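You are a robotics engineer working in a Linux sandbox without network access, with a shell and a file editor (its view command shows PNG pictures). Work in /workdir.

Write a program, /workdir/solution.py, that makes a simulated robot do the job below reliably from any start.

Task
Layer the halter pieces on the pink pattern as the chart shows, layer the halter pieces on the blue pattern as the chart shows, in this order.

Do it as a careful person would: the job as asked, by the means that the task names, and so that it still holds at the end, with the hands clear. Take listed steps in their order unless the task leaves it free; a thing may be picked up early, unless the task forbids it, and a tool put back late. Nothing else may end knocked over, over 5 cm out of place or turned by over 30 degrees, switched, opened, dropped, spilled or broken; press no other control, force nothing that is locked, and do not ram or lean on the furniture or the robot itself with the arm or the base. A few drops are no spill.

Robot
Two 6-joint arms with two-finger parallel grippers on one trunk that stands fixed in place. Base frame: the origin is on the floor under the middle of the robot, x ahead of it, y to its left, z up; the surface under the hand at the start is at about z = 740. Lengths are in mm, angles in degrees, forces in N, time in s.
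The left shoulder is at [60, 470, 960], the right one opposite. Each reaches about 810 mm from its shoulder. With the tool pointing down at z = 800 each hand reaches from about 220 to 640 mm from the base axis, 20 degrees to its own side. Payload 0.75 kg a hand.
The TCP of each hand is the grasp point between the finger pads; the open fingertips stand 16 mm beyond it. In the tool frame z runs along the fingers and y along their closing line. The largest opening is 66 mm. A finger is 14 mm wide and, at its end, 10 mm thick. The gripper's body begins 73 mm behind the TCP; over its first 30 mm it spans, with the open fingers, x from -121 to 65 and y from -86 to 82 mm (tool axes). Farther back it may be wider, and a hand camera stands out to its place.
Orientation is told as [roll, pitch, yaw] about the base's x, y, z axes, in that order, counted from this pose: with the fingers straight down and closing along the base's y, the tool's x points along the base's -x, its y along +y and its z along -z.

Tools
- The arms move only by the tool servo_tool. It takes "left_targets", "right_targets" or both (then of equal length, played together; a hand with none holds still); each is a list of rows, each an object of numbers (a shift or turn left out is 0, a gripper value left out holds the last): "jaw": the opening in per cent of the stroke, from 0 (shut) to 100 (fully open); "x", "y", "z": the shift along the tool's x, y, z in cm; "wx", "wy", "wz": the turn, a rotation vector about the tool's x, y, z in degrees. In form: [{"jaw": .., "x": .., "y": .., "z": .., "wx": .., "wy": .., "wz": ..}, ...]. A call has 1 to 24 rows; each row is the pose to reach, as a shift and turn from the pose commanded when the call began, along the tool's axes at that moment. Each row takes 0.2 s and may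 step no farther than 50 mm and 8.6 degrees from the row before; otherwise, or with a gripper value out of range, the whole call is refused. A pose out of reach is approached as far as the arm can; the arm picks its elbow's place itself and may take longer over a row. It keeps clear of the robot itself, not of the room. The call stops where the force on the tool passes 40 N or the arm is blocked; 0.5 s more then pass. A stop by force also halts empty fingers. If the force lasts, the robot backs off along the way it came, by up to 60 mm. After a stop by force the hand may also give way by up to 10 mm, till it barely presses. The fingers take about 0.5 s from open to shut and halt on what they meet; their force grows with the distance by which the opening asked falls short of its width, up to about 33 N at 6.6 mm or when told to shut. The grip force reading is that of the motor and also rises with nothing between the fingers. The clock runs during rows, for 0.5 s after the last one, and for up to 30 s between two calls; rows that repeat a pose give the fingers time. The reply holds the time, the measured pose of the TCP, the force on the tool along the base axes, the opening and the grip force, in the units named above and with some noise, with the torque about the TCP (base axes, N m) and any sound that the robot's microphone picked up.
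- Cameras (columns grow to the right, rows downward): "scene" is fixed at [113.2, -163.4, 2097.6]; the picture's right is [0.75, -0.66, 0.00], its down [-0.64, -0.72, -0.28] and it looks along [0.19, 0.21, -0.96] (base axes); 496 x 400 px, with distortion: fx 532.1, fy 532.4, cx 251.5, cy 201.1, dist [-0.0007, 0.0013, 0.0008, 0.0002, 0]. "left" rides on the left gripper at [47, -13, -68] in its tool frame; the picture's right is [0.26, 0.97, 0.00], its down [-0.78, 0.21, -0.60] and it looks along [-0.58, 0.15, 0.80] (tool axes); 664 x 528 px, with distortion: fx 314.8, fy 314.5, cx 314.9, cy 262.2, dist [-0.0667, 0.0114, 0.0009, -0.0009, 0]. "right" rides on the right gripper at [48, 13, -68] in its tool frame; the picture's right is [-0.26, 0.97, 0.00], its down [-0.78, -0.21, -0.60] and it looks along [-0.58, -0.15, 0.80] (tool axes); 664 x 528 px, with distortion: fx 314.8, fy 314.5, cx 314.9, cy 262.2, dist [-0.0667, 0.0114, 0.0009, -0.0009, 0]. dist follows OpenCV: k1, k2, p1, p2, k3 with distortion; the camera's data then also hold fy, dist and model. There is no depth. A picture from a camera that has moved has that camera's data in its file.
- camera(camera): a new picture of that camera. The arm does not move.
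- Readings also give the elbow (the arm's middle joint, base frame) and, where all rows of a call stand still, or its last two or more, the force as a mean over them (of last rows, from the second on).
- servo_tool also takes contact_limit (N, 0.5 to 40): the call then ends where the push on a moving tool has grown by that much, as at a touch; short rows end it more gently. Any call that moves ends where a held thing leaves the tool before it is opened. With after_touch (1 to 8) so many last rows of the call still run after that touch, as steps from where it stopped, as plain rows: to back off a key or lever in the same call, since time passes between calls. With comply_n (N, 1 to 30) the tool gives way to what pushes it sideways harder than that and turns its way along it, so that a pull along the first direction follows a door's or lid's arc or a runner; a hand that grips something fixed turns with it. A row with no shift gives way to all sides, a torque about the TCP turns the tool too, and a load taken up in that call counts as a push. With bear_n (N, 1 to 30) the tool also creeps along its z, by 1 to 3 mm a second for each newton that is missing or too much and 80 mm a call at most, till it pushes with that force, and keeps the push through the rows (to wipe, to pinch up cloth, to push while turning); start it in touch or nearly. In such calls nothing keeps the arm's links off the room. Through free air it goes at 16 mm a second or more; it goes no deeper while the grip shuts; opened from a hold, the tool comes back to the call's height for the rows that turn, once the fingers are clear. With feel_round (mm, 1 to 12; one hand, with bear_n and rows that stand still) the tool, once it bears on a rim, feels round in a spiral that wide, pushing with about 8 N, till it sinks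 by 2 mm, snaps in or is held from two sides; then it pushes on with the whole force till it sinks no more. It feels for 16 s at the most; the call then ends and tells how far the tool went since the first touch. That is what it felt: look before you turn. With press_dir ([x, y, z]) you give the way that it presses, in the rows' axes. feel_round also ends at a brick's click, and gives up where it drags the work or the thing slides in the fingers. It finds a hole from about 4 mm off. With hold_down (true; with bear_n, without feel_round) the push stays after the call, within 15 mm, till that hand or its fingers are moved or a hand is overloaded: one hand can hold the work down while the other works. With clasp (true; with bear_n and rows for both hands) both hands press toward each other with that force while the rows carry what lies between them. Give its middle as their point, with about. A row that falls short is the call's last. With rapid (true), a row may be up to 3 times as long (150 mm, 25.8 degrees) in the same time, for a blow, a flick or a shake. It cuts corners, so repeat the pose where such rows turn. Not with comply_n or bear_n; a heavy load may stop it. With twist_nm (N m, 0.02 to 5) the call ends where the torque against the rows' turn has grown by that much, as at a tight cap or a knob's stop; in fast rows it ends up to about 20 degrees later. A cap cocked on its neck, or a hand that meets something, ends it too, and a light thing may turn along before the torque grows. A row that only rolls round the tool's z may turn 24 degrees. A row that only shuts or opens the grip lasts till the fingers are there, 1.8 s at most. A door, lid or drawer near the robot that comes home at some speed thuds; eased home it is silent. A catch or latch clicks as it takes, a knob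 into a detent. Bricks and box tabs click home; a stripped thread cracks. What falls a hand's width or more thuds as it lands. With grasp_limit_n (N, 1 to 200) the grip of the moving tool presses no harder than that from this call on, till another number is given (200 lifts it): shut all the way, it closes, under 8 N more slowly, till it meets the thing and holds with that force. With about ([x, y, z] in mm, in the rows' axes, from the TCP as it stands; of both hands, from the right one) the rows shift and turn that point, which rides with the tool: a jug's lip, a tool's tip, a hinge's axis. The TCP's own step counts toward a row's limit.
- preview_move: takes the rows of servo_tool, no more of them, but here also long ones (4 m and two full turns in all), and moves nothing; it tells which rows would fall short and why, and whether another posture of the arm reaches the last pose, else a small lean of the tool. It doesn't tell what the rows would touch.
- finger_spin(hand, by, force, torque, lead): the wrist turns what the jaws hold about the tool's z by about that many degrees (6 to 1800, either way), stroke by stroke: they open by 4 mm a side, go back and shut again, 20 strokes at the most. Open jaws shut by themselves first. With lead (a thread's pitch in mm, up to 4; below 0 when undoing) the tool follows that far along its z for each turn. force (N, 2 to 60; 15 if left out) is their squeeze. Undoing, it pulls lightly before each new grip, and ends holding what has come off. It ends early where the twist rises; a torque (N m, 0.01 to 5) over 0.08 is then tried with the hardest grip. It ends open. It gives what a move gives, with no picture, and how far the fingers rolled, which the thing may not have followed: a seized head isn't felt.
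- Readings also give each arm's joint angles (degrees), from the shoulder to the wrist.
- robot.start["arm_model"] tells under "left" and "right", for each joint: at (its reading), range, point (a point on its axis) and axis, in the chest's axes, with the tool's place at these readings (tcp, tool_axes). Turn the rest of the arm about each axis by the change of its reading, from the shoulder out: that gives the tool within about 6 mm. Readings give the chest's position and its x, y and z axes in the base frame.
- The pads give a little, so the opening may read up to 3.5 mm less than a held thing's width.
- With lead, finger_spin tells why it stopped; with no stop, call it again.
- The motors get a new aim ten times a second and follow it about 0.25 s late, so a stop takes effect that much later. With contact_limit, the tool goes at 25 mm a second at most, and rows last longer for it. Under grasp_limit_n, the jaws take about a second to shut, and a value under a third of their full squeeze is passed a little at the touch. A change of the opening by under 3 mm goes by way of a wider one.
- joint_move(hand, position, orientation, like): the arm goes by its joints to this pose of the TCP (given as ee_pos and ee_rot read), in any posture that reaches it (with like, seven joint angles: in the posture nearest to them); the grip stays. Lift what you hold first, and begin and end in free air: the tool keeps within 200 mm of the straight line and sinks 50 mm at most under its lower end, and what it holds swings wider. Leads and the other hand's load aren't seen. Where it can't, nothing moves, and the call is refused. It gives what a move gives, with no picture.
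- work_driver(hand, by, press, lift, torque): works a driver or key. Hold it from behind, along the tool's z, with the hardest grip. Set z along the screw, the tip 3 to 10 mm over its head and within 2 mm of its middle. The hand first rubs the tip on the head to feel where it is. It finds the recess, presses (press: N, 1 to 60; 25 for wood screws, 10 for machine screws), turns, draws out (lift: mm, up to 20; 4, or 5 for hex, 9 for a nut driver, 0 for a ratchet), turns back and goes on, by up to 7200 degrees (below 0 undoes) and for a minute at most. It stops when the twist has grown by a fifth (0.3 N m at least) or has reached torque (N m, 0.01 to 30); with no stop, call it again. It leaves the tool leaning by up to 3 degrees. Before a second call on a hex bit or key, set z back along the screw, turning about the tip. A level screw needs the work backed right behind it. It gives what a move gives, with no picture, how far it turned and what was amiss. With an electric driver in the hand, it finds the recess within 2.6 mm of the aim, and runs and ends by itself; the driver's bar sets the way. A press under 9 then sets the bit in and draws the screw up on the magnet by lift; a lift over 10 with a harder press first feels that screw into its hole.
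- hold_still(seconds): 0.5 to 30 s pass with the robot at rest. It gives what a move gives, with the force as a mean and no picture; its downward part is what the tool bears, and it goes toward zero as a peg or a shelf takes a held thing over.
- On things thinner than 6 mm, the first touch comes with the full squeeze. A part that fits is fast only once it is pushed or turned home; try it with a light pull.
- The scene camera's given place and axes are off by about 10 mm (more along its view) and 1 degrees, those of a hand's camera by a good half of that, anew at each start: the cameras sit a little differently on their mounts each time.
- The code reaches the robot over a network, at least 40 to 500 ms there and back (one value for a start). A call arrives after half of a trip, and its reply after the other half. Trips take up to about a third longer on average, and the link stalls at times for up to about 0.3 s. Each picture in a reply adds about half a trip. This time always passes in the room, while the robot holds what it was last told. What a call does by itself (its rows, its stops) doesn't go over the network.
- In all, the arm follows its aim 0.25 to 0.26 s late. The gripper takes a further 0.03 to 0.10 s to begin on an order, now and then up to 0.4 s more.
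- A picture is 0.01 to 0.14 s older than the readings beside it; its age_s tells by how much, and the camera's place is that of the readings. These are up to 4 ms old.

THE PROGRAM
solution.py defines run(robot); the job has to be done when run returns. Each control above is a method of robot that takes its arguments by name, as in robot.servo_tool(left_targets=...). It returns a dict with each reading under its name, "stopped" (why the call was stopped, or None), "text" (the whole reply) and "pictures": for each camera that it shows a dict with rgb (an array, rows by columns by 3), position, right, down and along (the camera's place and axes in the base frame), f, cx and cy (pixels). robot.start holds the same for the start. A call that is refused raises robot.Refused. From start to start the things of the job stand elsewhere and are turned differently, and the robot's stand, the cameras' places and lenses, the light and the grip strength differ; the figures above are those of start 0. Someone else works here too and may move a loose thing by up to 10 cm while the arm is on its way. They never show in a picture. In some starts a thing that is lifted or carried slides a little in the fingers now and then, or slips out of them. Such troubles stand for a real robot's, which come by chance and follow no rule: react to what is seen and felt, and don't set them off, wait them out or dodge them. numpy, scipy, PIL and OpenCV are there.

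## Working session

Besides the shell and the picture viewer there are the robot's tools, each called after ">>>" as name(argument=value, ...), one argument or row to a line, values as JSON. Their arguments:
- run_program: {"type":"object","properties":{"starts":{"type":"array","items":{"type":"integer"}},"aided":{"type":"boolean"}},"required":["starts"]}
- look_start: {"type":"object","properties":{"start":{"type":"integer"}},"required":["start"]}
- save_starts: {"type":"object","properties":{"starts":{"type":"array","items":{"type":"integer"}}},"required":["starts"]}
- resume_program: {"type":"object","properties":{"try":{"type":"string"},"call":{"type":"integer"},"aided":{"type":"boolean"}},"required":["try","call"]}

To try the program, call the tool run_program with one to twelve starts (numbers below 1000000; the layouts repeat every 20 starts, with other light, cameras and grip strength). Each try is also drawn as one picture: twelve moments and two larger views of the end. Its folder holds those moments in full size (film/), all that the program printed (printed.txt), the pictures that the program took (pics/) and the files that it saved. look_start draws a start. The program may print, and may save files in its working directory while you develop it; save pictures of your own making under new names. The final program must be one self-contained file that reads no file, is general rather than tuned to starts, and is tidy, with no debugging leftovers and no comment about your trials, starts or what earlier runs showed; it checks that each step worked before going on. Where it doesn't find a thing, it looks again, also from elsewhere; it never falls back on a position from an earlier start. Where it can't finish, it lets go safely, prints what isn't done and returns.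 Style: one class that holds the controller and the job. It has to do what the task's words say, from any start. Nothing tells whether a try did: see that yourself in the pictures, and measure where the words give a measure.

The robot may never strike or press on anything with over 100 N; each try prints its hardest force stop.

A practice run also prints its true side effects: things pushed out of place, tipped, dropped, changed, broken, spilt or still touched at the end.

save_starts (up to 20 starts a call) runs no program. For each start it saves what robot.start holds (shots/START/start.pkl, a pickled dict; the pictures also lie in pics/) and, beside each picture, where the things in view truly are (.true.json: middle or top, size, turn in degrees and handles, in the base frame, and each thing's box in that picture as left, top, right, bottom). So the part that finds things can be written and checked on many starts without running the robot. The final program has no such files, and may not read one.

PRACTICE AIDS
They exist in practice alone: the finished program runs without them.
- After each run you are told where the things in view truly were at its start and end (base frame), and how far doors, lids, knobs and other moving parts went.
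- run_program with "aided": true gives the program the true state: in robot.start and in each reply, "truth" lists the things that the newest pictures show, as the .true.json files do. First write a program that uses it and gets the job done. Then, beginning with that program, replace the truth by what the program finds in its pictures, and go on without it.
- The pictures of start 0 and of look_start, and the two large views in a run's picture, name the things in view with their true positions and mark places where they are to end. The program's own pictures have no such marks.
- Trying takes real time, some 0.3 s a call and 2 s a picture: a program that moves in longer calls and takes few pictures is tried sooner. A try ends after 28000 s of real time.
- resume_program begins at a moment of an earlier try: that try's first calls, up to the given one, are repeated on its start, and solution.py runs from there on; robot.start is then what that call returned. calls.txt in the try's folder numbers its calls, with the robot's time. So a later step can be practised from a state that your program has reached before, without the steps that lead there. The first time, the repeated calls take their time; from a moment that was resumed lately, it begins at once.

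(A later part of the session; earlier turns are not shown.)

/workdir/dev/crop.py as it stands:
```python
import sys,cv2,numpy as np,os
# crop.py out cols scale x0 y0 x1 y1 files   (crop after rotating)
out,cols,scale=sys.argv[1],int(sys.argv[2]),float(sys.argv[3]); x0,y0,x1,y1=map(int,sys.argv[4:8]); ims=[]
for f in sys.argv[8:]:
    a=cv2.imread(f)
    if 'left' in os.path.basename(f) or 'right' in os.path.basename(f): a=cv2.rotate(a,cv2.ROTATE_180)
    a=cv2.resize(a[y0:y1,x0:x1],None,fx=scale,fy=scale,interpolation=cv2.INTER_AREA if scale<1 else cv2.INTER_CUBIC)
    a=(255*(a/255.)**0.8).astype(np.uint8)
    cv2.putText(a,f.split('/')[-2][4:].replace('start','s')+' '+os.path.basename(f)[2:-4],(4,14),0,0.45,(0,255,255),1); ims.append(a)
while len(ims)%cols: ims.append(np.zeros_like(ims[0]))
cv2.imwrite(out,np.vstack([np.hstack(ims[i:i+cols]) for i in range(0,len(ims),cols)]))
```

>>> run_program(
  starts=[1,3,4,5,0,2,12,15,16,19],
  aided=true,
)

```text
start 1: the program ran to its end; ended at 649 s after 375 calls; force stops 2, the hardest at 42 N; side effects: none; picture: runs/024_start1/film.png
truly, at the start (base frame, mm): gold piece middle [330.0, 316.0, 750.0]; gold piece middle [505.0, -30.0, 750.0]; mesh piece middle [471.0, 143.0, 750.0]; mesh piece middle [294.0, -376.0, 750.0]; lining piece middle [295.0, -30.0, 750.0]; lining piece middle [470.0, -203.0, 750.0]; triangle cup middle [476.0, 316.0, 763.0]; triangle cup middle [476.0, -376.0, 763.0]; pink pattern middle [312.0, 143.0, 751.0], turned -90.0 degrees; blue pattern middle [312.0, -203.0, 751.0], turned -90.0 degrees; green work board middle [400.0, -30.0, 744.0], turned -90.0 degrees; black thumb nut middle [715.0, -230.0, 1175.0], turned -90.0 degrees; black thumb nut middle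 [715.0, -290.0, 1175.0], turned -90.0 degrees; chart middle [754.0, -207.0, 873.0], turned -85.0 degrees; winder bed middle [760.0, -30.0, 1200.0], turned -90.0 degrees
truly, at the end (base frame, mm): gold piece middle [291.0, 136.0, 755.0]; gold piece middle [301.0, -197.0, 765.0]; mesh piece middle [296.0, 145.0, 757.0]; mesh piece middle [294.0, -376.0, 750.0]; lining piece middle [293.0, 145.0, 759.0]; lining piece middle [471.0, -203.0, 750.0]; triangle cup middle [476.0, 316.0, 763.0]; triangle cup middle [476.0, -376.0, 763.0]; pink pattern middle [312.0, 143.0, 751.0], turned -90.0 degrees; blue pattern middle [317.0, -200.0, 751.0], turned -91.0 degrees; green work board middle [400.0, -30.0, 744.0], turned -90.0 degrees; skirt on a hanger middle [548.0, -775.0, 1092.0], turned -178.0 degrees

start 3: the program ran to its end; ended at 492 s after 296 calls; force stops 3, the hardest at 44 N; side effects: none; picture: runs/024_start3/film.png
truly, at the start (base frame, mm): gold piece middle [330.0, 316.0, 750.0]; gold piece middle [505.0, -30.0, 750.0]; mesh piece middle [471.0, 143.0, 750.0]; mesh piece middle [294.0, -376.0, 750.0]; lining piece middle [295.0, -30.0, 750.0]; lining piece middle [470.0, -203.0, 750.0]; triangle cup middle [476.0, 316.0, 763.0]; triangle cup middle [476.0, -376.0, 763.0]; pink pattern middle [312.0, 143.0, 751.0], turned -90.0 degrees; blue pattern middle [312.0, -203.0, 751.0], turned -90.0 degrees; green work board middle [400.0, -30.0, 744.0], turned -90.0 degrees; black thumb nut middle [715.0, -230.0, 1175.0], turned -90.0 degrees; black thumb nut middle [715.0, -290.0, 1175.0], turned -90.0 degrees
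truly, at the end (base frame, mm): gold piece middle [295.0, 138.0, 754.0]; gold piece middle [292.0, -213.0, 758.0]; mesh piece middle [297.0, 147.0, 756.0]; mesh piece middle [295.0, -376.0, 750.0]; lining piece middle [298.0, 147.0, 757.0]; lining piece middle [471.0, -203.0, 750.0]; triangle cup middle [476.0, 316.0, 763.0]; triangle cup middle [476.0, -376.0, 763.0]; pink pattern middle [312.0, 143.0, 751.0], turned -90.0 degrees; blue pattern middle [312.0, -203.0, 751.0], turned -90.0 degrees; green work board middle [400.0, -30.0, 744.0], turned -90.0 degrees; skirt on a hanger middle [548.0, -775.0, 1092.0], turned -178.0 degrees; chart middle [716.0, -222.0, 873.0], turned -88.0 degrees

start 4: the program ran to its end; ended at 602 s after 345 calls; force stops 3, the hardest at 40 N; side effects: none; picture: runs/024_start4/film.png
truly, at the start (base frame, mm): gold piece middle [330.0, 316.0, 750.0]; gold piece middle [505.0, -30.0, 750.0]; mesh piece middle [471.0, 143.0, 750.0]; mesh piece middle [294.0, -376.0, 750.0]; lining piece middle [295.0, -30.0, 750.0]; lining piece middle [470.0, -203.0, 750.0]; triangle cup middle [476.0, 316.0, 763.0]; triangle cup middle [476.0, -376.0, 763.0]; pink pattern middle [312.0, 143.0, 751.0], turned -90.0 degrees; blue pattern middle [312.0, -203.0, 751.0], turned -90.0 degrees; green work board middle [400.0, -30.0, 744.0], turned -90.0 degrees; black thumb nut middle [715.0, -230.0, 1175.0], turned -90.0 degrees
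truly, at the end (base frame, mm): gold piece middle [285.0, -212.0, 754.0]; mesh piece middle [289.0, 134.0, 756.0]; mesh piece middle [295.0, -376.0, 750.0]; lining piece middle [285.0, 129.0, 758.0]; lining piece middle [471.0, -203.0, 750.0]; triangle cup middle [476.0, 316.0, 763.0]; triangle cup middle [476.0, -376.0, 763.0]; pink pattern middle [312.0, 143.0, 751.0], turned -90.0 degrees; blue pattern middle [312.0, -203.0, 751.0], turned -90.0 degrees; green work board middle [400.0, -30.0, 744.0], turned -90.0 degrees; skirt on a hanger middle [548.0, -775.0, 1092.0], turned -178.0 degrees

start 5: the program ran to its end; ended at 478 s after 305 calls; force stops 6, the hardest at 40 N; side effects: none; picture: runs/024_start5/film.png
truly, at the start (base frame, mm): gold piece middle [329.0, 316.0, 750.0]; gold piece middle [505.0, -30.0, 750.0]; mesh piece middle [471.0, 143.0, 750.0]; mesh piece middle [295.0, -376.0, 750.0]; lining piece middle [295.0, -30.0, 750.0]; lining piece middle [471.0, -203.0, 750.0]; triangle cup middle [476.0, 316.0, 763.0]; triangle cup middle [476.0, -376.0, 763.0]; pink pattern middle [312.0, 143.0, 751.0], turned -90.0 degrees; blue pattern middle [312.0, -203.0, 751.0], turned -90.0 degrees; green work board middle [400.0, -30.0, 744.0], turned -90.0 degrees; black thumb nut middle [715.0, -230.0, 1175.0], turned -90.0 degrees
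truly, at the end (base frame, mm): gold piece middle [294.0, 134.0, 756.0]; gold piece middle [281.0, -213.0, 754.0]; mesh piece middle [292.0, 141.0, 758.0]; mesh piece middle [295.0, -376.0, 750.0]; lining piece middle [295.0, 144.0, 760.0]; lining piece middle [471.0, -203.0, 750.0]; triangle cup middle [476.0, 316.0, 763.0]; triangle cup middle [476.0, -376.0, 763.0]; pink pattern middle [312.0, 142.0, 751.0], turned -90.0 degrees; blue pattern middle [313.0, -203.0, 751.0], turned -89.0 degrees; green work board middle [400.0, -31.0, 744.0], turned -90.0 degrees; skirt on a hanger middle [548.0, -775.0, 1092.0], turned -178.0 degrees

start 0: the program ran to its end; ended at 510 s after 310 calls; force stops 4, the hardest at 40 N; side effects: none; picture: runs/024_start0/film.png
truly, at the start (base frame, mm): gold piece middle [379.0, 466.0, 750.0]; gold piece middle [555.0, 120.0, 750.0]; mesh piece middle [521.0, 293.0, 750.0]; mesh piece middle [345.0, -226.0, 750.0]; lining piece middle [345.0, 120.0, 750.0]; lining piece middle [521.0, -53.0, 750.0]; triangle cup middle [526.0, 466.0, 763.0]; triangle cup middle [526.0, -226.0, 763.0]; pink pattern middle [362.0, 293.0, 751.0], turned -90.0 degrees; blue pattern middle [362.0, -53.0, 751.0], turned -90.0 degrees; green work board middle [450.0, 120.0, 744.0], turned -90.0 degrees; black thumb nut middle [765.0, -80.0, 1175.0], turned -90.0 degrees; black thumb nut middle [765.0, -140.0, 1175.0], turned -90.0 degrees
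truly, at the end (base frame, mm): gold piece middle [340.0, 285.0, 754.0]; gold piece middle [327.0, -41.0, 760.0]; mesh piece middle [343.0, 294.0, 756.0]; mesh piece middle [345.0, -226.0, 750.0]; lining piece middle [342.0, 290.0, 758.0]; lining piece middle [521.0, -53.0, 750.0]; triangle cup middle [526.0, 466.0, 763.0]; triangle cup middle [526.0, -226.0, 763.0]; pink pattern middle [362.0, 293.0, 751.0], turned -90.0 degrees; blue pattern middle [344.0, -50.0, 751.0], turned -90.0 degrees; green work board middle [450.0, 120.0, 744.0], turned -90.0 degrees; skirt on a hanger middle [598.0, -625.0, 1092.0], turned -178.0 degrees; blouse on a hanger middle [594.0, -702.0, 1118.0], turned 178.0 degrees

start 2: the program ran to its end; ended at 461 s after 289 calls; force stops 3, the hardest at 40 N; side effects: none; picture: runs/024_start2/film.png
truly, at the start (base frame, mm): gold piece middle [329.0, 466.0, 750.0]; gold piece middle [505.0, 120.0, 750.0]; mesh piece middle [471.0, 293.0, 750.0]; mesh piece middle [295.0, -226.0, 750.0]; lining piece middle [295.0, 120.0, 750.0]; lining piece middle [471.0, -53.0, 750.0]; triangle cup middle [476.0, 466.0, 763.0]; triangle cup middle [476.0, -226.0, 763.0]; pink pattern middle [312.0, 293.0, 751.0], turned -90.0 degrees; blue pattern middle [312.0, -53.0, 751.0], turned -90.0 degrees; green work board middle [400.0, 120.0, 744.0], turned -90.0 degrees; chart middle [729.0, -34.0, 873.0], turned -85.0 degrees
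truly, at the end (base frame, mm): gold piece middle [295.0, 289.0, 756.0]; gold piece middle [293.0, -62.0, 756.0]; mesh piece middle [289.0, 292.0, 758.0]; mesh piece middle [295.0, -226.0, 750.0]; lining piece middle [292.0, 292.0, 760.0]; lining piece middle [471.0, -53.0, 750.0]; triangle cup middle [476.0, 466.0, 763.0]; triangle cup middle [476.0, -226.0, 763.0]; pink pattern middle [312.0, 293.0, 751.0], turned -90.0 degrees; blue pattern middle [312.0, -53.0, 751.0], turned -90.0 degrees; green work board middle [400.0, 120.0, 744.0], turned -90.0 degrees; skirt on a hanger middle [548.0, -625.0, 1092.0], turned -178.0 degrees; blouse on a hanger middle [544.0, -702.0, 1118.0], turned 178.0 degrees

start 12: the program ran to its end; ended at 637 s after 355 calls; force stops 3, the hardest at 40 N; side effects: none; picture: runs/024_start12/film.png
truly, at the start (base frame, mm): gold piece middle [329.0, 416.0, 750.0]; gold piece middle [505.0, 70.0, 750.0]; mesh piece middle [471.0, 243.0, 750.0]; mesh piece middle [295.0, -276.0, 750.0]; lining piece middle [295.0, 70.0, 750.0]; lining piece middle [471.0, -103.0, 750.0]; triangle cup middle [476.0, 416.0, 763.0]; triangle cup middle [476.0, -276.0, 763.0]; pink pattern middle [312.0, 243.0, 751.0], turned -90.0 degrees; blue pattern middle [312.0, -103.0, 751.0], turned -90.0 degrees; green work board middle [400.0, 70.0, 744.0], turned -90.0 degrees; black thumb nut middle [715.0, -130.0, 1175.0], turned -90.0 degrees; black thumb nut middle [715.0, -190.0, 1175.0], turned -90.0 degrees
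truly, at the end (base frame, mm): gold piece middle [294.0, 236.0, 754.0]; gold piece middle [285.0, -59.0, 763.0]; mesh piece middle [292.0, 246.0, 756.0]; mesh piece middle [295.0, -276.0, 750.0]; lining piece middle [296.0, 245.0, 757.0]; lining piece middle [471.0, -103.0, 750.0]; triangle cup middle [476.0, 416.0, 763.0]; triangle cup middle [476.0, -276.0, 763.0]; pink pattern middle [312.0, 243.0, 751.0], turned -90.0 degrees; blue pattern middle [310.0, -94.0, 751.0], turned -90.0 degrees; green work board middle [400.0, 70.0, 744.0], turned -90.0 degrees; skirt on a hanger middle [548.0, -675.0, 1092.0], turned -178.0 degrees

start 15: the program ran to its end; ended at 591 s after 357 calls; force stops 2, the hardest at 40 N; side effects: none; picture: runs/024_start15/film.png
truly, at the start (base frame, mm): gold piece middle [380.0, 416.0, 750.0]; gold piece middle [555.0, 70.0, 750.0]; mesh piece middle [521.0, 243.0, 750.0]; mesh piece middle [344.0, -276.0, 750.0]; lining piece middle [345.0, 70.0, 750.0]; lining piece middle [521.0, -103.0, 750.0]; triangle cup middle [526.0, 416.0, 763.0]; triangle cup middle [526.0, -276.0, 763.0]; pink pattern middle [362.0, 243.0, 751.0], turned -90.0 degrees; blue pattern middle [362.0, -103.0, 751.0], turned -90.0 degrees; green work board middle [450.0, 70.0, 744.0], turned -90.0 degrees; black thumb nut middle [765.0, -130.0, 1175.0], turned -90.0 degrees
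truly, at the end (base frame, mm): gold piece middle [345.0, 234.0, 756.0]; gold piece middle [335.0, -77.0, 769.0]; mesh piece middle [346.0, 243.0, 759.0]; mesh piece middle [345.0, -276.0, 750.0]; lining piece middle [342.0, 246.0, 760.0]; lining piece middle [521.0, -103.0, 750.0]; triangle cup middle [526.0, 416.0, 763.0]; triangle cup middle [526.0, -276.0, 763.0]; pink pattern middle [362.0, 243.0, 751.0], turned -90.0 degrees; blue pattern middle [362.0, -103.0, 751.0], turned -90.0 degrees; green work board middle [450.0, 70.0, 744.0], turned -90.0 degrees; skirt on a hanger middle [598.0, -675.0, 1092.0], turned -178.0 degrees

start 16: the program ran to its end; ended at 806 s after 450 calls; force stops 5, the hardest at 42 N; side effects: none; picture: runs/024_start16/film.png
truly, at the start (base frame, mm): gold piece middle [280.0, 366.0, 750.0]; gold piece middle [455.0, 20.0, 750.0]; mesh piece middle [421.0, 193.0, 750.0]; mesh piece middle [244.0, -326.0, 750.0]; lining piece middle [245.0, 20.0, 750.0]; lining piece middle [421.0, -153.0, 750.0]; triangle cup middle [426.0, 366.0, 763.0]; triangle cup middle [426.0, -326.0, 763.0]; pink pattern middle [262.0, 193.0, 751.0], turned -90.0 degrees; blue pattern middle [262.0, -153.0, 751.0], turned -90.0 degrees; green work board middle [350.0, 20.0, 744.0], turned -90.0 degrees; black thumb nut middle [665.0, -180.0, 1175.0], turned -90.0 degrees; black thumb nut middle [665.0, -240.0, 1175.0], turned -90.0 degrees; winder bed middle [710.0, 20.0, 1200.0], turned -90.0 degrees; long green board middle [730.0, 20.0, 1174.0], turned -90.0 degrees; stop latch middle [725.0, -304.0, 1173.0], turned -90.0 degrees
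truly, at the end (base frame, mm): gold piece middle [247.0, 197.0, 756.0]; gold piece middle [430.0, 11.0, 756.0]; mesh piece middle [242.0, 196.0, 759.0]; mesh piece middle [245.0, -326.0, 750.0]; lining piece middle [244.0, 189.0, 762.0]; lining piece middle [421.0, -153.0, 750.0]; triangle cup middle [426.0, 366.0, 763.0]; triangle cup middle [426.0, -326.0, 763.0]; pink pattern middle [262.0, 193.0, 751.0], turned -90.0 degrees; blue pattern middle [262.0, -153.0, 751.0], turned -90.0 degrees; green work board middle [350.0, 20.0, 744.0], turned -90.0 degrees

start 19: the program ran to its end; ended at 404 s after 244 calls; force stops 2, the hardest at 40 N; side effects: ht gold is still touched; picture: runs/024_start19/film.png
truly, at the start (base frame, mm): gold piece middle [280.0, 366.0, 750.0]; gold piece middle [455.0, 20.0, 750.0]; mesh piece middle [421.0, 193.0, 750.0]; mesh piece middle [244.0, -326.0, 750.0]; lining piece middle [245.0, 20.0, 750.0]; lining piece middle [421.0, -153.0, 750.0]; triangle cup middle [426.0, 366.0, 763.0]; triangle cup middle [426.0, -326.0, 763.0]; pink pattern middle [262.0, 193.0, 751.0], turned -90.0 degrees; blue pattern middle [262.0, -153.0, 751.0], turned -90.0 degrees; green work board middle [350.0, 20.0, 744.0], turned -90.0 degrees; chart middle [716.0, -121.0, 873.0], turned -87.0 degrees
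truly, at the end (base frame, mm): gold piece middle [266.0, 306.0, 763.0]; gold piece middle [455.0, 20.0, 750.0]; mesh piece middle [421.0, 193.0, 750.0]; mesh piece middle [244.0, -326.0, 750.0]; lining piece middle [245.0, 20.0, 750.0]; lining piece middle [421.0, -153.0, 750.0]; triangle cup middle [426.0, 366.0, 763.0]; triangle cup middle [426.0, -326.0, 763.0]; pink pattern middle [262.0, 193.0, 751.0], turned -90.0 degrees; blue pattern middle [262.0, -153.0, 751.0], turned -90.0 degrees; green work board middle [350.0, 20.0, 744.0], turned -90.0 degrees; skirt on a hanger middle [498.0, -725.0, 1092.0], turned -178.0 degrees
```

```bash
cd /workdir; for s in 1 3 4 5 0; do echo "## $s"; grep -vE "see (pink|blue|mesh|lining)|steer|survey|stack moved" runs/024_start$s/log.txt | cut -c1-175; done
```

```text
## 1
 see glitter l [309.6 314.3] -179.9 fit 0.88 1.00 t75
  tow flip l corner 0 facing -1 bend 48.0 cost 118 to [358.7 353.6] 48.1
  GRIPSTOP stopped in row 1 (left hand): the force on the tool passed its limit at 42 N (the readings are from after the stop); the
  pinch l [-8.3 -2.1] h 0.7 pitch 0.0 skew 0.0 o 2.0 lands 2 stops 1
  release miss [ 2.  -0.5  2.1] o 2.0
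 see plain l [360.  361.9] 52.9 fit 0.91 1.00 t123
  tow home l corner -1 facing 1 bend -52.9 cost 39 to [309.  141.3] -0.0
  pinch l [-7.6  1.3] h 0.4 pitch 0.0 skew 0.0 o 1.3 lands 1 stops 0
  choice height 20
  choice lean 0.25
  release miss [-0.6  0.2 -0.9] o 1.3
RESULT pink gold False [-1.7 -2.3] -3.1 f 0.42 0.61 true [-5. -7.] top 768.0 axle [2.1 1.2] corner [ 2.  -5.4] t161
  pinch l [-7.1  1.3] h 1.0 pitch -6.0 skew 0.0 o 1.6 lands 1 stops 0
  choice lay 18
  held [-1.   9.2] -5.7 worst 3.1
  held [-1.   4.3] -2.1 worst 3.1
  held [0.9 3. ] -1.5 worst 3.1
  held [1.3 4.1] -3.5 worst 3.1
RESULT pink mesh False [1.5 1.2] -3.9 f 0.83 1.00 true [1. 2.] top 768.0 t330
  pinch l [-8.1  1.6] h 1.0 pitch -12.0 skew 0.0 o 1.4 lands 1 stops 0
  choice lay 28
  held [1.6 0.3] -3.3 worst 3.1
  held [-51.7   1. ] 1.5 worst 3.1
  held [-0.3  5.5] -4.4 worst 3.1
RESULT pink lining False [-1.5  0.3] -5.1 f 0.70 1.00 true [-2.  2.] top 769.0 t457
 see glitter r [486.2 -31.7] -179.8 fit 0.89 1.00 t457
  tow flip r corner 0 facing -1 bend -12.0 cost 113 to [427.6 -13.4] -11.8
  pinch r [-6.4  0.3] h 0.6 pitch 0.0 skew 0.0 o 1.5 lands 1 stops 0
  release miss [ 3.   0.2 -0.6] o 1.5
 see plain r [422.2 -18. ] -11.5 fit 0.95 1.00 t500
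  tow home r corner -1 facing -1 bend 11.5 cost 40 to [ 309.3 -204.9] -0.0
  pinch r [-8.6  2. ] h 0.5 pitch 0.0 skew 0.0 o 1.7 lands 1 stops 0
  choice height 40
  choice lean 0.25
  release miss [ 0.8 -0.4 -0.6] o 1.7
RESULT blue gold False [ 9.9 -5.6] -5.5 f 0.11 0.26 true [1. 1.] top 792.0 axle [-1.8 13.8] corner [-2.3  2.3] t536
 see plain r [ 321.3 -200.9] -7.2 fit 0.11 0.19 t536
TUG 0 wanted axle [ -7.1 -10.6] corner [-8.1  4.4]
TROUBLE <run_path>.GiveUp: the fingers got no firm hold of the gold piece
 see plain r [ 321.3 -200.3] -7.0 fit 0.11 0.19 t568
TUG 1 wanted axle [ 3.5 10.3] corner [ 2.6 24.7]
TROUBLE <run_path>.GiveUp: the fingers got no firm hold of the gold piece
 see plain r [ 300.7 -175.8] 105.2 fit 0.21 0.30 t604
TUG -1 wanted axle [32.9 12.8] corner [-118.6 -102.9]
TROUBLE <run_path>.GiveUp: the fingers got no firm hold of the gold piece
SHORTTEST None time_s: 648.2
left_ee_pos: [206.5, 330.7, 788.1]
left_ee_rot: [0.5, -1.2, -2.6]
left_wrist_force: [8.2, -6.4, -5.6]
left_ft_torque: [0.27, 0.31, 0.05]
left_opening: 47.4
left_grasp_force: 0.0
left_joint angles: [44.7, 1.9, 0.0, 152.3, -2.7, 25.2, 44.5]
left_elbow: [110.5, 423.2, 1257.2]
left hand out of reach, approached as far as the arm can: row 2 (row 2: the arm would meet the robot's body; short by 8.0 mm and 0.0 degrees)
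right_ee_pos: [333.0, -423.9, 971.0]
right_ee_rot: [-1.9, -0.1, 0.4]
r
[233.5, 329.1, 792.6] [245.5 327.9 789.3]
## 3
 see glitter l [310.9 310.7] 180.0 fit 0.93 1.00 t75
  tow flip l corner 0 facing -1 bend 48.0 cost 114 to [360.1 350. ] 48.0
  GRIPSTOP stopped in row 1 (left hand): the force on the tool passed its limit at 44 N (the readings are from after the stop); the
  pinch l [-5.9 -6.7] h 1.5 pitch 0.0 skew 0.0 o 1.4 lands 1 stops 1
  release miss [-0.9  0.1 -0.2] o 1.5
 see plain l [355.7 341.7] 48.0 fit 0.98 1.00 t111
  tow home l corner -1 facing 1 bend -48.0 cost 43 to [310.4 137.5] -0.0
  pinch l [-8.6 -2.7] h 0.9 pitch 0.0 skew 0.0 o 1.4 lands 2 stops 1
  choice height 40
  choice lean 0.0
  release miss [-1.1 -1.1  0.1] o 1.4
RESULT pink gold True [ 0.3 -4.4] 2.1 f 0.81 1.00 true [ 0. -5.] top 757.0 axle [4.1 1.7] corner [4.  6.1] t157
  pinch l [-7.5  2.3] h 1.1 pitch -6.0 skew 0.0 o 1.5 lands 1 stops 0
  choice lay 28
  held [-0.2 -0.4] -0.0 worst 0.5
RESULT pink mesh True [2.1 3.9] -0.4 f 0.91 1.00 true [2. 4.] top 761.0 t223
  pinch l [-7.7  1.5] h 1.4 pitch -12.0 skew 0.0 o 1.7 lands 1 stops 0
  choice lay 18
  held [-2.  -3.4] -0.6 worst 3.1
RESULT pink lining True [0.7 3.1] -0.1 f 0.63 0.99 true [3. 4.] top 762.0 t299
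 see glitter r [487.5 -35.6] -180.0 fit 0.84 1.00 t299
  tow flip r corner 0 facing -1 bend -12.0 cost 85 to [448.5 -21.1] -12.0
  pinch r [-7.9  0.6] h -0.3 pitch 0.0 skew 0.0 o 1.7 lands 1 stops 0
  release miss [-0.1  1.1  4. ] o 1.7
 see plain r [449.6 -10.8] -10.9 fit 0.97 1.00 t343
  tow home r corner -1 facing -1 bend 10.8 cost 26 to [ 310.7 -208.5] -0.0
  pinch r [-7.   4.5] h -0.1 pitch 0.0 skew 0.0 o 1.9 lands 1 stops 1
  choice height 20
  choice lean 0.0
  release miss [-1.3  1.1 -0.1] o 1.9
RESULT blue gold False [-1.4 -0.2] 0.4 f 0.18 0.30 true [-2. -3.] top 774.0 axle [ 1.  -1.3] corner [ 1.  -0.5] t382
 see plain r [ 314.2 -208.3] 13.1 fit 0.33 0.58 t382
TUG 0 wanted axle [1.5 9.9] corner [ -1.6 -17.3]
TROUBLE <run_path>.GiveUp: the fingers got no firm hold of the gold piece
 see plain r [ 314.3 -208. ] 13.1 fit 0.33 0.55 t414
TUG 1 wanted axle [10.1  7.2] corner [  6.9 -20. ]
  pinch r [-6.7 -2. ] h 2.0 pitch 0.0 skew -0.0 o 1.1 lands 0 stops 0
  choice height 30
  choice lean 0.0
  release miss [-0.7  0.8 -0.7] o 1.1
RESULT blue gold False [-5.4  7.1] -5.9 f 0.68 0.99 true [-6.  9.] top 758.0 axle [6.5 3.2] corner [ 5.8 -9.1] t454
 see plain r [ 305.1 -200.6] -5.8 fit 0.91 0.99 t454
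TUG -1 wanted axle [8.3 7.2] corner [ 7.7 19.3]
  pinch r [-6.2 -0.1] h -0.4 pitch 0.0 skew 0.0 o 1.8 lands 0 stops 0
  choice height 50
  choice lean 0.0
  release miss [-0.   1.8  0.9] o 1.8
RESULT blue gold False [0.2 3.9] 5.7 f 0.12 0.25 true [ -3. -10.] top 777.0 axle [-5.9 -4.3] corner [-6.5  7.6] t484
SHORTTEST None time_s: 490.7
left_ee_pos: [203.7, 335.5, 784.8]
left_ee_rot: [0.9, 1.1, 1.5]
left_wrist_force: [9.2, -6.8, -8.5]
left_ft_torque: [0.25, 0.27, 0.01]
left_opening: 47.7
left_grasp_force: 0.1
left_joint angles: [43.0, 3.0, 0.0, 152.0, 0.4, 26.5, 44.1]
left_elbow: [116.5, 417.7, 1258.1]
left hand out of reach, approached as far as the arm can: row 2 (row 2: the arm would meet the robot's body; short by 14.0 mm and 0.0 degrees)
right_ee_pos: [331.6, -413.4, 966.0]
right_ee_rot: [-0.4, 1.6, -2.7]
rig
[230.7, 336.1, 789.0] [237.3 334.5 786.5]
## 4
 see glitter l [312.3 312.8] 180.0 fit 0.94 1.00 t78
  tow flip l corner 0 facing -1 bend 48.0 cost 116 to [361.4 352. ] 48.0
  pinch l [-7.9 -1.3] h 0.3 pitch 0.0 skew 0.0 o 2.8 lands 1 stops 1
  release miss [-0.7  0.4  0.5] o 2.3
 see plain l [371.6 353.7] 48.4 fit 0.93 1.00 t118
  tow home l corner -1 facing 1 bend -48.4 cost 55 to [311.8 139.6] 0.0
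  pinch l [-7.  -0.1] h -0.4 pitch 0.0 skew 0.0 o 1.6 lands 1 stops 0
  choice height 30
  choice lean 0.25
  release miss [-0.1 -0.   0.6] o 1.6
RESULT pink gold False [ -4.8 -11.1] -0.4 f 0.76 1.00 true [ -5. -12.] top 757.0 axle [11.8  2.1] corner [11.8  1.2] t159
  pinch l [-7.6  2.5] h 0.5 pitch -6.0 skew 0.0 o 2.0 lands 1 stops 0
  choice lay 18
  held [-0.9 -0.4] -0.5 worst 1.6
RESULT pink mesh True [1.  3.5] -0.4 f 0.97 1.00 true [-6. -9.] top 761.0 t233
  pinch l [-8.2  0.9] h 0.5 pitch -12.0 skew 0.0 o 1.8 lands 1 stops 0
  choice lay 28
  held [0.1 0.1] 2.6 worst 3.1
  held [-2.9  0.8] 0.2 worst 3.1
  held [-3.5  1.3] -0.3 worst 3.1
  held [-2.9  1.2] -1.0 worst 3.1
RESULT pink lining True [-3.3 -2.2] -0.9 f 0.95 1.00 true [-10. -14.] top 765.0 t415
 see glitter r [488.8 -33.9] 179.6 fit 0.83 1.00 t415
  tow flip r corner 0 facing -1 bend 0.0 cost 112 to [437.8 -33.5] -0.4
  pinch r [-7.3  2.7] h -0.2 pitch 0.0 skew 0.0 o 2.2 lands 1 stops 1
  release miss [ 3.6  3.6 11.9] o 1.9
 see plain r [465.9 -36.6] -11.7 fit 0.72 0.89 t460
  tow home r corner -1 facing -1 bend 11.7 cost 82 to [ 311.9 -206.4] -0.0
  pinch r [-6.5  3.4] h -0.1 pitch 0.0 skew 0.0 o 1.7 lands 1 stops 1
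  choice height 20
  choice lean 0.0
  release miss [-0.7 -0.3  0.5] o 1.7
RESULT blue gold False [-4.4  3.6] 4.3 f 0.27 0.51 true [-4. -4.] top 768.0 axle [ 0.4 -7.4] corner [0.1 1.6] t501
 see plain r [ 308.4 -208.3] 11.5 fit 0.58 0.75 t501
TUG 0 wanted axle [8.6 9.4] corner [  6.2 -14.7]
  pinch r [-7.2 -0.6] h 1.1 pitch 0.0 skew 0.0 o 1.5 lands 0 stops 0
  choice height 20
  choice lean 0.25
  release miss [ 0.9  0.5 -0.2] o 1.5
RESULT blue gold False [ 6.4 -5.7] 5.3 f 0.57 0.66 true [11. -8.] top 762.0 axle [ 2.5 -9.9] corner [2.  1.2] t534
 see plain r [ 323.8 -213.3] 5.3 fit 0.70 1.00 t534
TUG 1 wanted axle [18.2  7.1] corner [17.6 -3.9]
  pinch r [-7.7 -0.6] h 0.3 pitch 0.0 skew 0.0 o 1.8 lands 0 stops 0
  choice height 30
  choice lean 0.25
  release miss [-0.6 -0.7  0.8] o 1.8
RESULT blue gold False [-2.7 13.9] 2.2 f 0.60 0.66 true [-4. 14.] top 759.0 axle [ 8.6 -6. ] corner [ 8.5 -1.4] t564
 see plain r [ 308.4 -190.7] 2.2 fit 0.89 1.00 t564
TUG -1 wanted axle [15.3 11.7] corner [15.2  7.1]
  pinch r [-6.2  0.5] h -0.4 pitch 0.0 skew 0.0 o 1.6 lands 0 stops 0
  choice height 30
  choice lean 0.0
  release miss [-0.1 -0.  -0.2] o 1.6
RESULT blue gold False [-6.4 -3.3] 4.7 f 0.20 0.53 true [-10.  -9.] top 758.0 axle [ 3.5 -5.6] corner [3.1 4.3] t592
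SHORTTEST None time_s: 601.0
left_ee_pos: [204.6, 333.0, 788.9]
left_ee_rot: [1.9, -0.7, -1.4]
left_wrist_force: [8.9, -6.0, -6.0]
left_ft_torque: [0.2, 0.25, 0.05]
left_opening: 47.7
left_grasp_force: 0.0
left_joint angles: [45.2, 2.0, 0.0, 151.9, -3.9, 27.0, 47.3]
left_elbow: [109.3, 422.0, 1257.3]
left hand out of reach, approached as far as the arm can: row 2 (row 2: the arm would meet the robot's body; short by 7.0 mm and 0.0 degrees)
right_ee_pos: [332.3, -415.2, 971.3]
right_ee_rot: [2.0, 1.8, -4.1]
rig
[231.3, 333.4, 792.0] [245.1 330.6 790.7]
## 5
 see glitter l [314. 317.] 179.9 fit 0.90 1.00 t69
  tow flip l corner 0 facing -1 bend 48.0 cost 118 to [363.2 356.2] 47.9
  pinch l [-10.2   0.8] h -0.3 pitch 0.0 skew -0.0 o 2.2 lands 2 stops 1
  release miss [ 0.7 -3.8  0.6] o 2.2
 see plain l [378.9 356.5] 42.6 fit 0.95 1.00 t112
  tow home l corner -1 facing 1 bend -42.6 cost 81 to [313.5 144. ] 0.0
  pinch l [-7.4  1.9] h -0.2 pitch 0.0 skew 0.0 o 1.6 lands 1 stops 0
  choice height 30
  choice lean 0.25
  release miss [ 1.4 -1.3  1.5] o 1.6
RESULT pink gold False [ 1.1 -0.3] -0.9 f 0.29 0.47 true [-1. -9.] top 771.0 axle [-0.6  1.4] corner [-0.6 -0.5] t150
  pinch l [-4.1  3.8] h 0.5 pitch -6.0 skew 0.0 o 1.6 lands 1 stops 1
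  choice lay 18
  held [-0.4  1.3] -0.5 worst 2.2
  held [-0.8  4.5] -3.1 worst 3.1
RESULT pink mesh True [-1.  -2.2] -2.3 f 0.77 0.92 true [-3. -2.] top 775.0 t244
  pinch l [-6.1  3.6] h 0.6 pitch -12.0 skew 0.0 o 1.6 lands 1 stops 1
  choice lay 28
  held [-1.9 -1.8] -2.4 worst 3.1
RESULT pink lining True [-0.9 -2. ] -2.5 f 0.70 1.00 true [0. 2.] top 776.0 t316
 see glitter r [490.5 -28.5] -179.7 fit 0.85 1.00 t316
  tow flip r corner 0 facing -1 bend 0.0 cost 119 to [439.5 -28.8] 0.3
  pinch r [-7.2  3.2] h 0.6 pitch 0.0 skew 0.0 o 1.7 lands 1 stops 1
  release miss [3.1 2.9 8.2] o 1.7
 see plain r [440.8 -34. ] -7.1 fit 0.96 1.00 t357
  tow home r corner -1 facing -1 bend 7.0 cost 39 to [ 313.6 -202.1] -0.1
  pinch r [-6.   3.6] h 0.7 pitch 0.0 skew 0.0 o 1.8 lands 1 stops 1
  choice height 40
  choice lean 0.0
  release miss [-1.6  1.1 -0.5] o 1.8
RESULT blue gold True [ 0.4 -3. ] 3.0 f 0.72 0.99 true [ 0. -4.] top 758.0 axle [3.1 0.7] corner [3. 7.] t391
 see plain r [ 314.3 -206. ] 2.9 fit 0.93 1.00 t391
TUG 0 wanted axle [3.6 6.2] corner [ 3.4 -0.2]
  pinch r [-8.7  0.7] h 0.8 pitch 0.0 skew 0.0 o 1.7 lands 0 stops 0
  choice height 30
  choice lean 0.0
  release miss [ 1.1  0.1 -0.2] o 1.7
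RESULT blue gold False [ 5.6 -1.2] 4.6 f 0.72 1.00 true [ 6. -2.] top 758.0 axle [ 1.8 -4.9] corner [1.4 4.8] t418
 see plain r [ 320.5 -203.3] 4.7 fit 0.92 1.00 t418
TUG 1 wanted axle [10.4  6.4] corner [ 9.9 -3.7]
  pinch r [-7.2  0.7] h 0.1 pitch 0.0 skew 0.0 o 1.7 lands 0 stops 0
  choice height 30
  choice lean 0.25
  release miss [-1.8 -0.7 -0.3] o 1.7
RESULT blue gold False [-2.5 10.7] 0.8 f 0.23 0.62 true [-7. 16.] top 758.0 axle [ 6.2 -4. ] corner [ 6.2 -2.2] t446
 see plain r [ 307.  -184.9] 4.5 fit 0.93 0.99 t446
TUG -1 wanted axle [15.  15.6] corner [14.6  5.9]
  pinch r [-7.1 -1.9] h 0.6 pitch 0.0 skew 0.0 o 1.8 lands 0 stops 1
  choice height 40
  choice lean 0.25
  release miss [-1.  -0.7  0.1] o 1.8
RESULT blue gold False [-2.6 -0.6] 2.1 f 0.14 0.47 true [-15. -10.] top 758.0 axle [-1.6 -2.8] corner [-1.7  1.5] t470
SHORTTEST None time_s: 476.9
left_ee_pos: [204.1, 333.0, 785.7]
left_ee_rot: [3.1, 1.9, -0.6]
left_wrist_force: [8.9, -5.9, -7.1]
left_ft_torque: [0.21, 0.18, -0.15]
left_opening: 47.8
left_grasp_force: 0.2
left_joint angles: [44.5, 4.1, 0.0, 150.1, -1.8, 29.4, 45.4]
left_elbow: [120.3, 410.8, 1257.1]
left hand out of reach, approached as far as the arm can: row 2 (row 2: the arm would meet the robot's body; short by 6.0 mm and 0.0 degrees)
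right_ee_pos: [330.5, -417.5, 976.0]
right_ee_rot: [1.6, 1.3, -2.1]
ri
[228.8, 333.2, 788.2] [241.7 331.1 785.3]
## 0
 see glitter l [364.7 467.6] 179.9 fit 0.84 1.00 t71
  tow flip l corner 0 facing -1 bend 48.0 cost 116 to [413.8 506.9] 47.9
  pinch l [-7.7 -1.2] h 0.2 pitch 0.0 skew 0.0 o 2.1 lands 1 stops 1
  release miss [-2.3  1.6 -4.8] o 2.1
 see plain l [415.3 527.2] 55.2 fit 0.82 0.96 t107
  tow home l corner -1 facing 1 bend -55.3 cost 58 to [364.  294.6] -0.0
  pinch l [-6.2 -0. ] h 0.3 pitch 0.0 skew 0.0 o 1.5 lands 1 stops 1
  choice height 40
  choice lean 0.25
  release miss [0.9 0.7 0.6] o 1.3
RESULT pink gold False [-3.7 -5.4] 5.1 f 0.65 0.83 true [-5. -8.] top 758.0 axle [ 7.9 -2.4] corner [7.4 8.3] t146
  pinch l [-7.9  3. ] h 0.7 pitch 0.0 skew 0.0 o 1.5 lands 2 stops 0
  choice lay 28
  held [-0.8  0.4] -4.3 worst 3.1
RESULT pink mesh True [-1.4 -0.5] -4.2 f 0.76 1.00 true [-2.  1.] top 762.0 t219
  pinch l [-8.9  2.2] h 0.2 pitch 0.0 skew 0.0 o 1.6 lands 1 stops 0
  choice lay 28
  held [2.5 0.2] -0.5 worst 3.1
  held [-1.3  2.3] -1.2 worst 3.1
RESULT pink lining True [-1.9 -3.2] 0.1 f 0.80 1.00 true [-3. -3.] top 765.0 t315
 see glitter l [541.2 121.4] -180.0 fit 0.86 1.00 t315
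  tow flip l corner 0 facing -1 bend -12.0 cost 81 to [492.7 134.9] -12.0
  pinch l [-9.8 -2.2] h 0.3 pitch 0.0 skew 0.0 o 1.8 lands 1 stops 1
  release miss [ 1.1 -2.1  4.5] o 1.8
 see plain l [517.8 127.8] -9.2 fit 0.33 0.36 t354
  tow home l corner -1 facing 1 bend 9.1 cost 66 to [364.3 -51.6] -0.1
  pinch l [-7.2 -2.8] h 0.6 pitch 0.0 skew 0.0 o 1.6 lands 1 stops 0
  choice height 50
  choice lean 0.0
  release miss [ 0.4  1.5 -3.4] o 1.5
RESULT blue gold False [-2.8  1.7] 4.4 f 0.59 0.99 true [-3. -1.] top 758.0 axle [ 1.2 -5.1] corner [0.9 4.1] t402
 see plain r [362.  -51.7] 4.4 fit 0.92 1.00 t402
TUG 0 wanted axle [6.4 3.1] corner [ 6.1 -6.1]
TROUBLE <run_path>.GiveUp: the fingers got no firm hold of the gold piece
 see plain r [344.  -49.2] 3.9 fit 0.92 1.00 t433
TUG 1 wanted axle [ -8.8 -13.6] corner [ -9.1 -21.8]
  pinch l [-7.9 -2.2] h 4.4 pitch 0.0 skew 0.0 o 1.9 lands 1 stops 1
  choice height 20
  choice lean 0.25
  release miss [-1.4  1.1 -0.5] o 1.9
RESULT blue gold False [-2.2 -6.2] -2.3 f 0.25 0.50 true [-1.  9.] top 780.0 axle [-7.4  6.2] corner [-7.5  1.3] t469
 see plain r [351.7 -44.1] -5.9 fit 0.11 0.21 t469
TUG -1 wanted axle [ 3.7 12.5] corner [ 3.1 24.7]
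TROUBLE <run_path>.GiveUp: the fingers got no firm hold of the gold piece
SHORTTEST None time_s: 509.5
left_ee_pos: [202.5, 337.5, 785.1]
left_ee_rot: [2.1, 1.5, 0.4]
left_wrist_force: [8.7, -6.1, -6.6]
left_ft_torque: [0.29, 0.21, -0.12]
left_opening: 47.6
left_grasp_force: 0.1
left_joint angles: [43.4, 3.2, 0.0, 151.7, -0.9, 27.6, 44.6]
left_elbow: [115.6, 418.7, 1258.3]
left hand out of reach, approached as far as the arm can: row 2 (row 2: the arm would meet the robot's body; short by 10.0 mm and 0.0 degrees)
right_ee_pos: [327.4, -416.6, 971.1]
right_ee_rot: [3.1, 0.4, -2.6]
ri
[228.2, 336.2, 786.7] [238.2 335.  787.4]
```

```bash
cd /workdir; for s in 2 12 15 16 19; do echo "## $s"; grep -E "RESULT|choice|TROUBLE|SHORT |see (glit|plain)|tow|TUG|STOP|held|Error" runs/024_start$s/log.txt | cut -c1-150 | sed -e ':a;/choice/{N;s/\n */ | /;ta}' ; done
```

```text
## 2
 see glitter l [312.4 462.9] -180.0 fit 0.92 1.00 t70
  tow flip l corner 0 facing -1 bend 48.0 cost 141 to [361.5 502.2] 48.0
 see plain l [361.6 488.1] 50.9 fit 0.97 1.00 t107
  tow home l corner -1 facing 1 bend -50.9 cost 41 to [311.9 289.8] -0.0
  choice height 30 | choice lean 0.0 | RESULT pink gold False [ 2.7 -0.2] 3.0 f 0.40 0.69 true [ 0. -3.] top 769.0 axle [-0.5  1.1] corner [-0.7  7.4] t145 | choice lay 18 | held [-2.   2.3] -1.7 worst 3.1 | RESULT pink mesh True [-4.2 -0.6] -0.3 f 0.77 0.93 true [-6. -1.] top 773.0 t209 | choice lay 28 | held [-0.3 -1.1] -3.1 worst 3.1 | RESULT pink lining True [-3.  -1.1] -0.9 f 0.73 0.97 true [-3. -1.] top 774.0 t273 | see glitter l [488.8 116.7] 180.0 fit 0.93 1.00 t273 | tow flip l corner 0 facing -1 bend 0.0 cost 80 to [437.8 116.7] -0.0 | see plain l [451.  109.7] 4.6 fit 0.97 1.00 t311 | tow home l corner -1 facing 1 bend -4.6 cost 148 to [312.  -56.2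] -0.0 | choice height 30 | choice lean 0.25 | RESULT blue gold False [-0.8  1.9] 3.5 f 0.42 0.46 true [-5. -2.] top 770.0 axle [-0.2 -3.1] corner [-0.4  4.1] t351 | see plain r [311.2 -56.6] 4.2 fit 0.55 0.70 t351 | TUG 0 wanted axle [5.  3.3] corner [ 4.6 -5.4] | TROUBLE <run_path>.GiveUp: the fingers got no firm hold of the gold piece | see plain r [311.4 -58.2] 3.4 fit 0.91 0.99 t387 | TUG 1 wanted axle [ 6.1 -0.4] corner [ 5.9 -7.7] | TROUBLE <run_path>.GiveUp: the fingers got no firm hold of the gold piece | see plain r [311.6 -58.6] 3.4 fit 0.92 0.99 t419 | TUG -1 wanted axle [0.9 0.5] corner [ 0.7 -6.6] | choice height 30 | choice lean 0.0 | RESULT blue gold False [-0.9  1.4] 2.2 f 0.31 0.47 true [-2. -9.] top 770.0 axle [-4.2 -2.4] corner [-4.3  2.1] t452
## 12
 see glitter l [306.4 410.7] 179.8 fit 0.91 1.00 t82
  tow flip l corner 0 facing -1 bend 48.0 cost 133 to [355.6 449.8] 47.8
 see plain l [355.6 440.3] 51.0 fit 0.98 1.00 t124
  tow home l corner -1 facing 1 bend -51.0 cost 40 to [305.8 237.7] -0.0
  choice height 40 | choice lean 0.0 | RESULT pink gold True [ 0.2 -7. ] 0.2 f 0.77 1.00 true [-1. -7.] top 758.0 axle [5.8 3.8] corner [5.8 4.3] t171 | choice lay 28 | held [-1.3  1. ] -0.5 worst 2.5 | RESULT pink mesh True [-2.1  2.7] -0.3 f 0.86 1.00 true [-3.  3.] top 761.0 t242 | choice lay 18 | held [3.2 0.7] 0.2 worst 3.1 | RESULT pink lining True [1.  2.1] 0.8 f 0.73 1.00 true [1. 2.] top 762.0 t325 | see glitter l [482.8  64.5] 180.0 fit 0.91 1.00 t325 | tow flip l corner 0 facing -1 bend 0.0 cost 96 to [431.8  64.5] -0.0 | see plain l [433.9  60.7] 0.2 fit 0.97 1.00 t369 | tow home r corner -1 facing -1 bend -0.3 cost 55 to [ 306.  -108.3] -0.1 | TROUBLE <run_path>.GiveUp: the fingers got no firm hold of the gold piece | see plain l [434.   60.7] 0.2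 fit 0.97 1.00 t448 | tow home r corner -1 facing -1 bend -0.3 cost 61 to [ 306.  -108.3] -0.1 | choice height 20 | choice lean 0.25 | RESULT blue gold False [-1.4  2.1] 1.0 f 0.20 0.29 true [-3. -8.] top 781.0 axle [-0.7 -2.8] corner [-0.7 -0.6] t503 | see plain r [278.5 -99.6] 125.9 fit 0.32 0.49 t503 | TUG 0 wanted axle [45.9 16. ] corner [-144.7  -81.1] | TROUBLE <run_path>.GiveUp: the fingers got no firm hold of the gold piece | see plain r [278.5 -99.7] 126.0 fit 0.33 0.49 t542 | TUG 1 wanted axle [46.3 22.6] corner [-144.3  -74.4] | choice height 20 | choice lean 0.0 | RESULT blue gold False [-2.8 -1.3] -1.9 f 0.07 0.13 true [-9. 35.] top 789.0 axle [-3.1  3.9] corner [-3.2 -0.2] t588 | see plain r [298.9 -80.1] -28.8 fit 0.00 0.00 t588 | TUG -1 wanted axle [20.9 19.9] corner [ 6.1 77.6] | SHORT time_s: 606.0 | TROUBLE <run_path>.GiveUp: the fingers got no firm hold of the gold piece
## 15
 see glitter l [359.7 414.6] -179.9 fit 0.96 1.00 t73
  tow flip l corner 0 facing -1 bend 48.0 cost 110 to [408.7 453.9] 48.1
 see plain l [406.6 442.3] 51.0 fit 0.98 1.00 t114
  tow home l corner -1 facing 1 bend -51.0 cost 42 to [359.3 241.4] 0.0
  choice height 40 | choice lean 0.25 | RESULT pink gold False [ 3.  -0.8] 5.1 f 0.37 0.57 true [ 0. -9.] top 771.0 axle [0.4 0.8] corner [-0.  11.4] t152 | choice lay 28 | held [0.1 1.1] -1.3 worst 3.1 | held [0.7 1.3] -2.6 worst 3.1 | held [-1.   5.7] 2.2 worst 3.1 | held [-4.9  6.3] 3.0 worst 3.1 | RESULT pink mesh True [ 2.5 -0.4] -3.6 f 0.80 0.93 true [1. 0.] top 776.0 t324 | choice lay 28 | held [-1.5  1.9] -1.0 worst 3.1 | RESULT pink lining True [-1.7  3.2] -0.7 f 0.76 0.91 true [-3.  3.] top 777.0 t392 | see glitter l [536.1  68.3] -180.0 fit 0.94 1.00 t392 | tow flip l corner 0 facing -1 bend 0.0 cost 154 to [485.1  68.3] 0.0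 | see plain l [479.9  67.5] -0.8 fit 0.97 1.00 t431 | tow home r corner -1 facing -1 bend 0.7 cost 62 to [ 359.2 -104.6] -0.0 | choice height 20 | choice lean 0.0 | RESULT blue gold False [ 2.2 -1.5] 5.5 f 0.23 0.37 true [-4. -3.] top 778.0 axle [1.6 0.4] corner [ 1.1 12. ] t477 | see plain r [333.2 -92.1] 124.4 fit 0.35 0.50 t477 | TUG 0 wanted axle [43.2 19.4] corner [-144.7  -79.6] | TROUBLE <run_path>.GiveUp: the fingers got no firm hold of the gold piece | see plain r [333.2 -92.1] 124.7 fit 0.37 0.51 t512 | TUG 1 wanted axle [49.6 23.2] corner [-138.8  -75.4] | choice height 40 | choice lean 0.25 | RESULT blue gold False [-4. -3.] -5.0 f 0.06 0.13 true [-10.  26.] top 793.0 axle [-3.1  7. ] corner [-3.5 -3.4] t553 | see plain r [343.  -75.1] 52.5 fit 0.06 0.09 t553 | TUG -1 wanted axle [33.9 27. ] corner [-13.1 -68.2] | TROUBLE <run_path>.GiveUp: the fingers got no firm hold of the gold piece
## 16
 see glitter l [259.1 363.7] -180.0 fit 0.95 1.00 t85
  tow flip l corner 0 facing -1 bend 72.0 cost 198 to [263.2 395.3] 72.0
  SHORT time_s: 102.4
  SHORT time_s: 103.5
  SHORT time_s: 106.3
  SHORT time_s: 107.4
  SHORT time_s: 108.5
  SHORT time_s: 109.6
  SHORT time_s: 110.8
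  SHORT time_s: 111.9
  SHORT time_s: 113.0
  SHORT time_s: 114.1
  SHORT time_s: 115.2
  SHORT time_s: 116.3
  SHORT time_s: 117.4
  SHORT time_s: 118.5
  SHORT time_s: 119.6
  SHORT time_s: 120.7
  SHORT time_s: 121.8
TROUBLE <run_path>.GiveUp: the left hand cannot reach [170. 403. 696.]
 see glitter l [259.1 363.7] -180.0 fit 0.95 1.00 t172
  tow flip l corner 0 facing -1 bend 72.0 cost 198 to [263.2 395.3] 72.0
  SHORT time_s: 189.2
  SHORT time_s: 190.3
  SHORT time_s: 191.4
  SHORT time_s: 192.5
  SHORT time_s: 193.6
  SHORT time_s: 194.7
  SHORT time_s: 195.8
  SHORT time_s: 196.9
  SHORT time_s: 198.0
  SHORT time_s: 199.2
  SHORT time_s: 200.2
  SHORT time_s: 201.4
  SHORT time_s: 202.5
  SHORT time_s: 203.6
  SHORT time_s: 204.7
  SHORT time_s: 205.8
  SHORT time_s: 206.9
  SHORT time_s: 208.0
TROUBLE <run_path>.GiveUp: the left hand cannot reach [115. 507. 600.]
 see glitter l [259.  363.7] -180.0 fit 0.95 1.00 t261
  tow flip l corner 0 facing -1 bend 72.0 cost 198 to [263.2 395.2] 72.0
  SHORT time_s: 279.1
  SHORT time_s: 280.2
  SHORT time_s: 281.3
  SHORT time_s: 282.4
  SHORT time_s: 283.5
  SHORT time_s: 284.6
  SHORT time_s: 285.8
  SHORT time_s: 286.9
  SHORT time_s: 288.0
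  SHORT time_s: 289.1
  SHORT time_s: 290.2
  SHORT time_s: 291.3
  SHORT time_s: 292.4
  SHORT time_s: 293.5
  SHORT time_s: 294.6
  SHORT time_s: 295.8
  SHORT time_s: 296.9
  SHORT time_s: 298.0
TROUBLE <run_path>.GiveUp: the left hand cannot reach [110. 516. 608.]
 see glitter l [259.  363.7] -180.0 fit 0.96 1.00 t346
  tow flip l corner 0 facing -1 bend 72.0 cost 199 to [263.2 395.2] 72.0
  GRIPSTOP stopped in row 1 (left hand): the force on the tool passed its limit at 42 N (the readings are from after the stop); the
 see plain l [276.2 383.7] 69.2 fit 0.98 1.00 t393
  tow home l corner -1 facing 1 bend -69.2 cost 68 to [258.6 190.5] -0.0
  choice height 50 | choice lean 0 | RESULT pink gold False [2.3 4.9] 5.6 f 0.31 0.53 true [2. 4.] top 770.0 axle [-3.9 -3. ] corner [-4.4  8.7] t443 | choice lay 18 | held [-2.2  0.3] -0.5 worst 2.9 | RESULT pink mesh True [-1.   3.4] 0.0 f 0.68 0.81 true [-3.  3.] top 772.0 t509 | choice lay 18 | held [-1.4 -7.2] 2.4 worst 3.1 | RESULT pink lining True [-0.6 -1.8] 3.6 f 0.64 0.94 true [-1. -4.] top 773.0 t575 | see glitter l [435.5  17.5] -180.0 fit 0.96 1.00 t575 | tow flip l corner 0 facing -1 bend -12.0 cost 102 to [426.2  22.7] -12.0 | see plain l [431.8   6.5] -23.9 fit 0.06 0.09 t618 | tow home r corner -1 facing -1 bend 23.8 cost 75 to [ 258.7 -155.5] -0.1 | TROUBLE <run_path>.GiveUp: the fingers got no firm hold of the gold piece | see plain l [443.3   4.1] -26.0 fit 0.10 0.15 t713 | tow home r corner -1 facing -1 bend 26.0 cost 90 to [ 258.7 -155.5] -0.1 | TROUBLE <run_path>.GiveUp: the fingers got no firm hold of the gold piece | if n0 > LIMIT: raise TimeoutError | TimeoutError
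## 19
 see glitter l [259.  365.7] -180.0 fit 0.93 1.00 t69
  tow flip l corner 0 facing -1 bend 72.0 cost 207 to [263.2 397.2] 72.0
 see plain l [279.2 404.7] 69.8 fit 0.25 0.37 t106
  tow home l corner -1 facing 1 bend -69.8 cost 74 to [258.6 192.5] -0.0
TROUBLE <run_path>.GiveUp: the fingers got no firm hold of the gold piece
TROUBLE <run_path>.GiveUp: the gold piece is not where it was
TROUBLE <run_path>.GiveUp: the gold piece is not where it was
TROUBLE <run_path>.GiveUp: the gold piece is not where it was
TROUBLE <run_path>.GiveUp: the gold piece is not where it was
```

```bash
cd /workdir; python dev/crop.py tmp/a.png 6 0.75 130 150 560 528 $(for s in 1 3 4 5 0 2 12 15 16; do ls runs/024_start$s/x_*donegold*.png | head -2; done)
```

```text
(no output)
```

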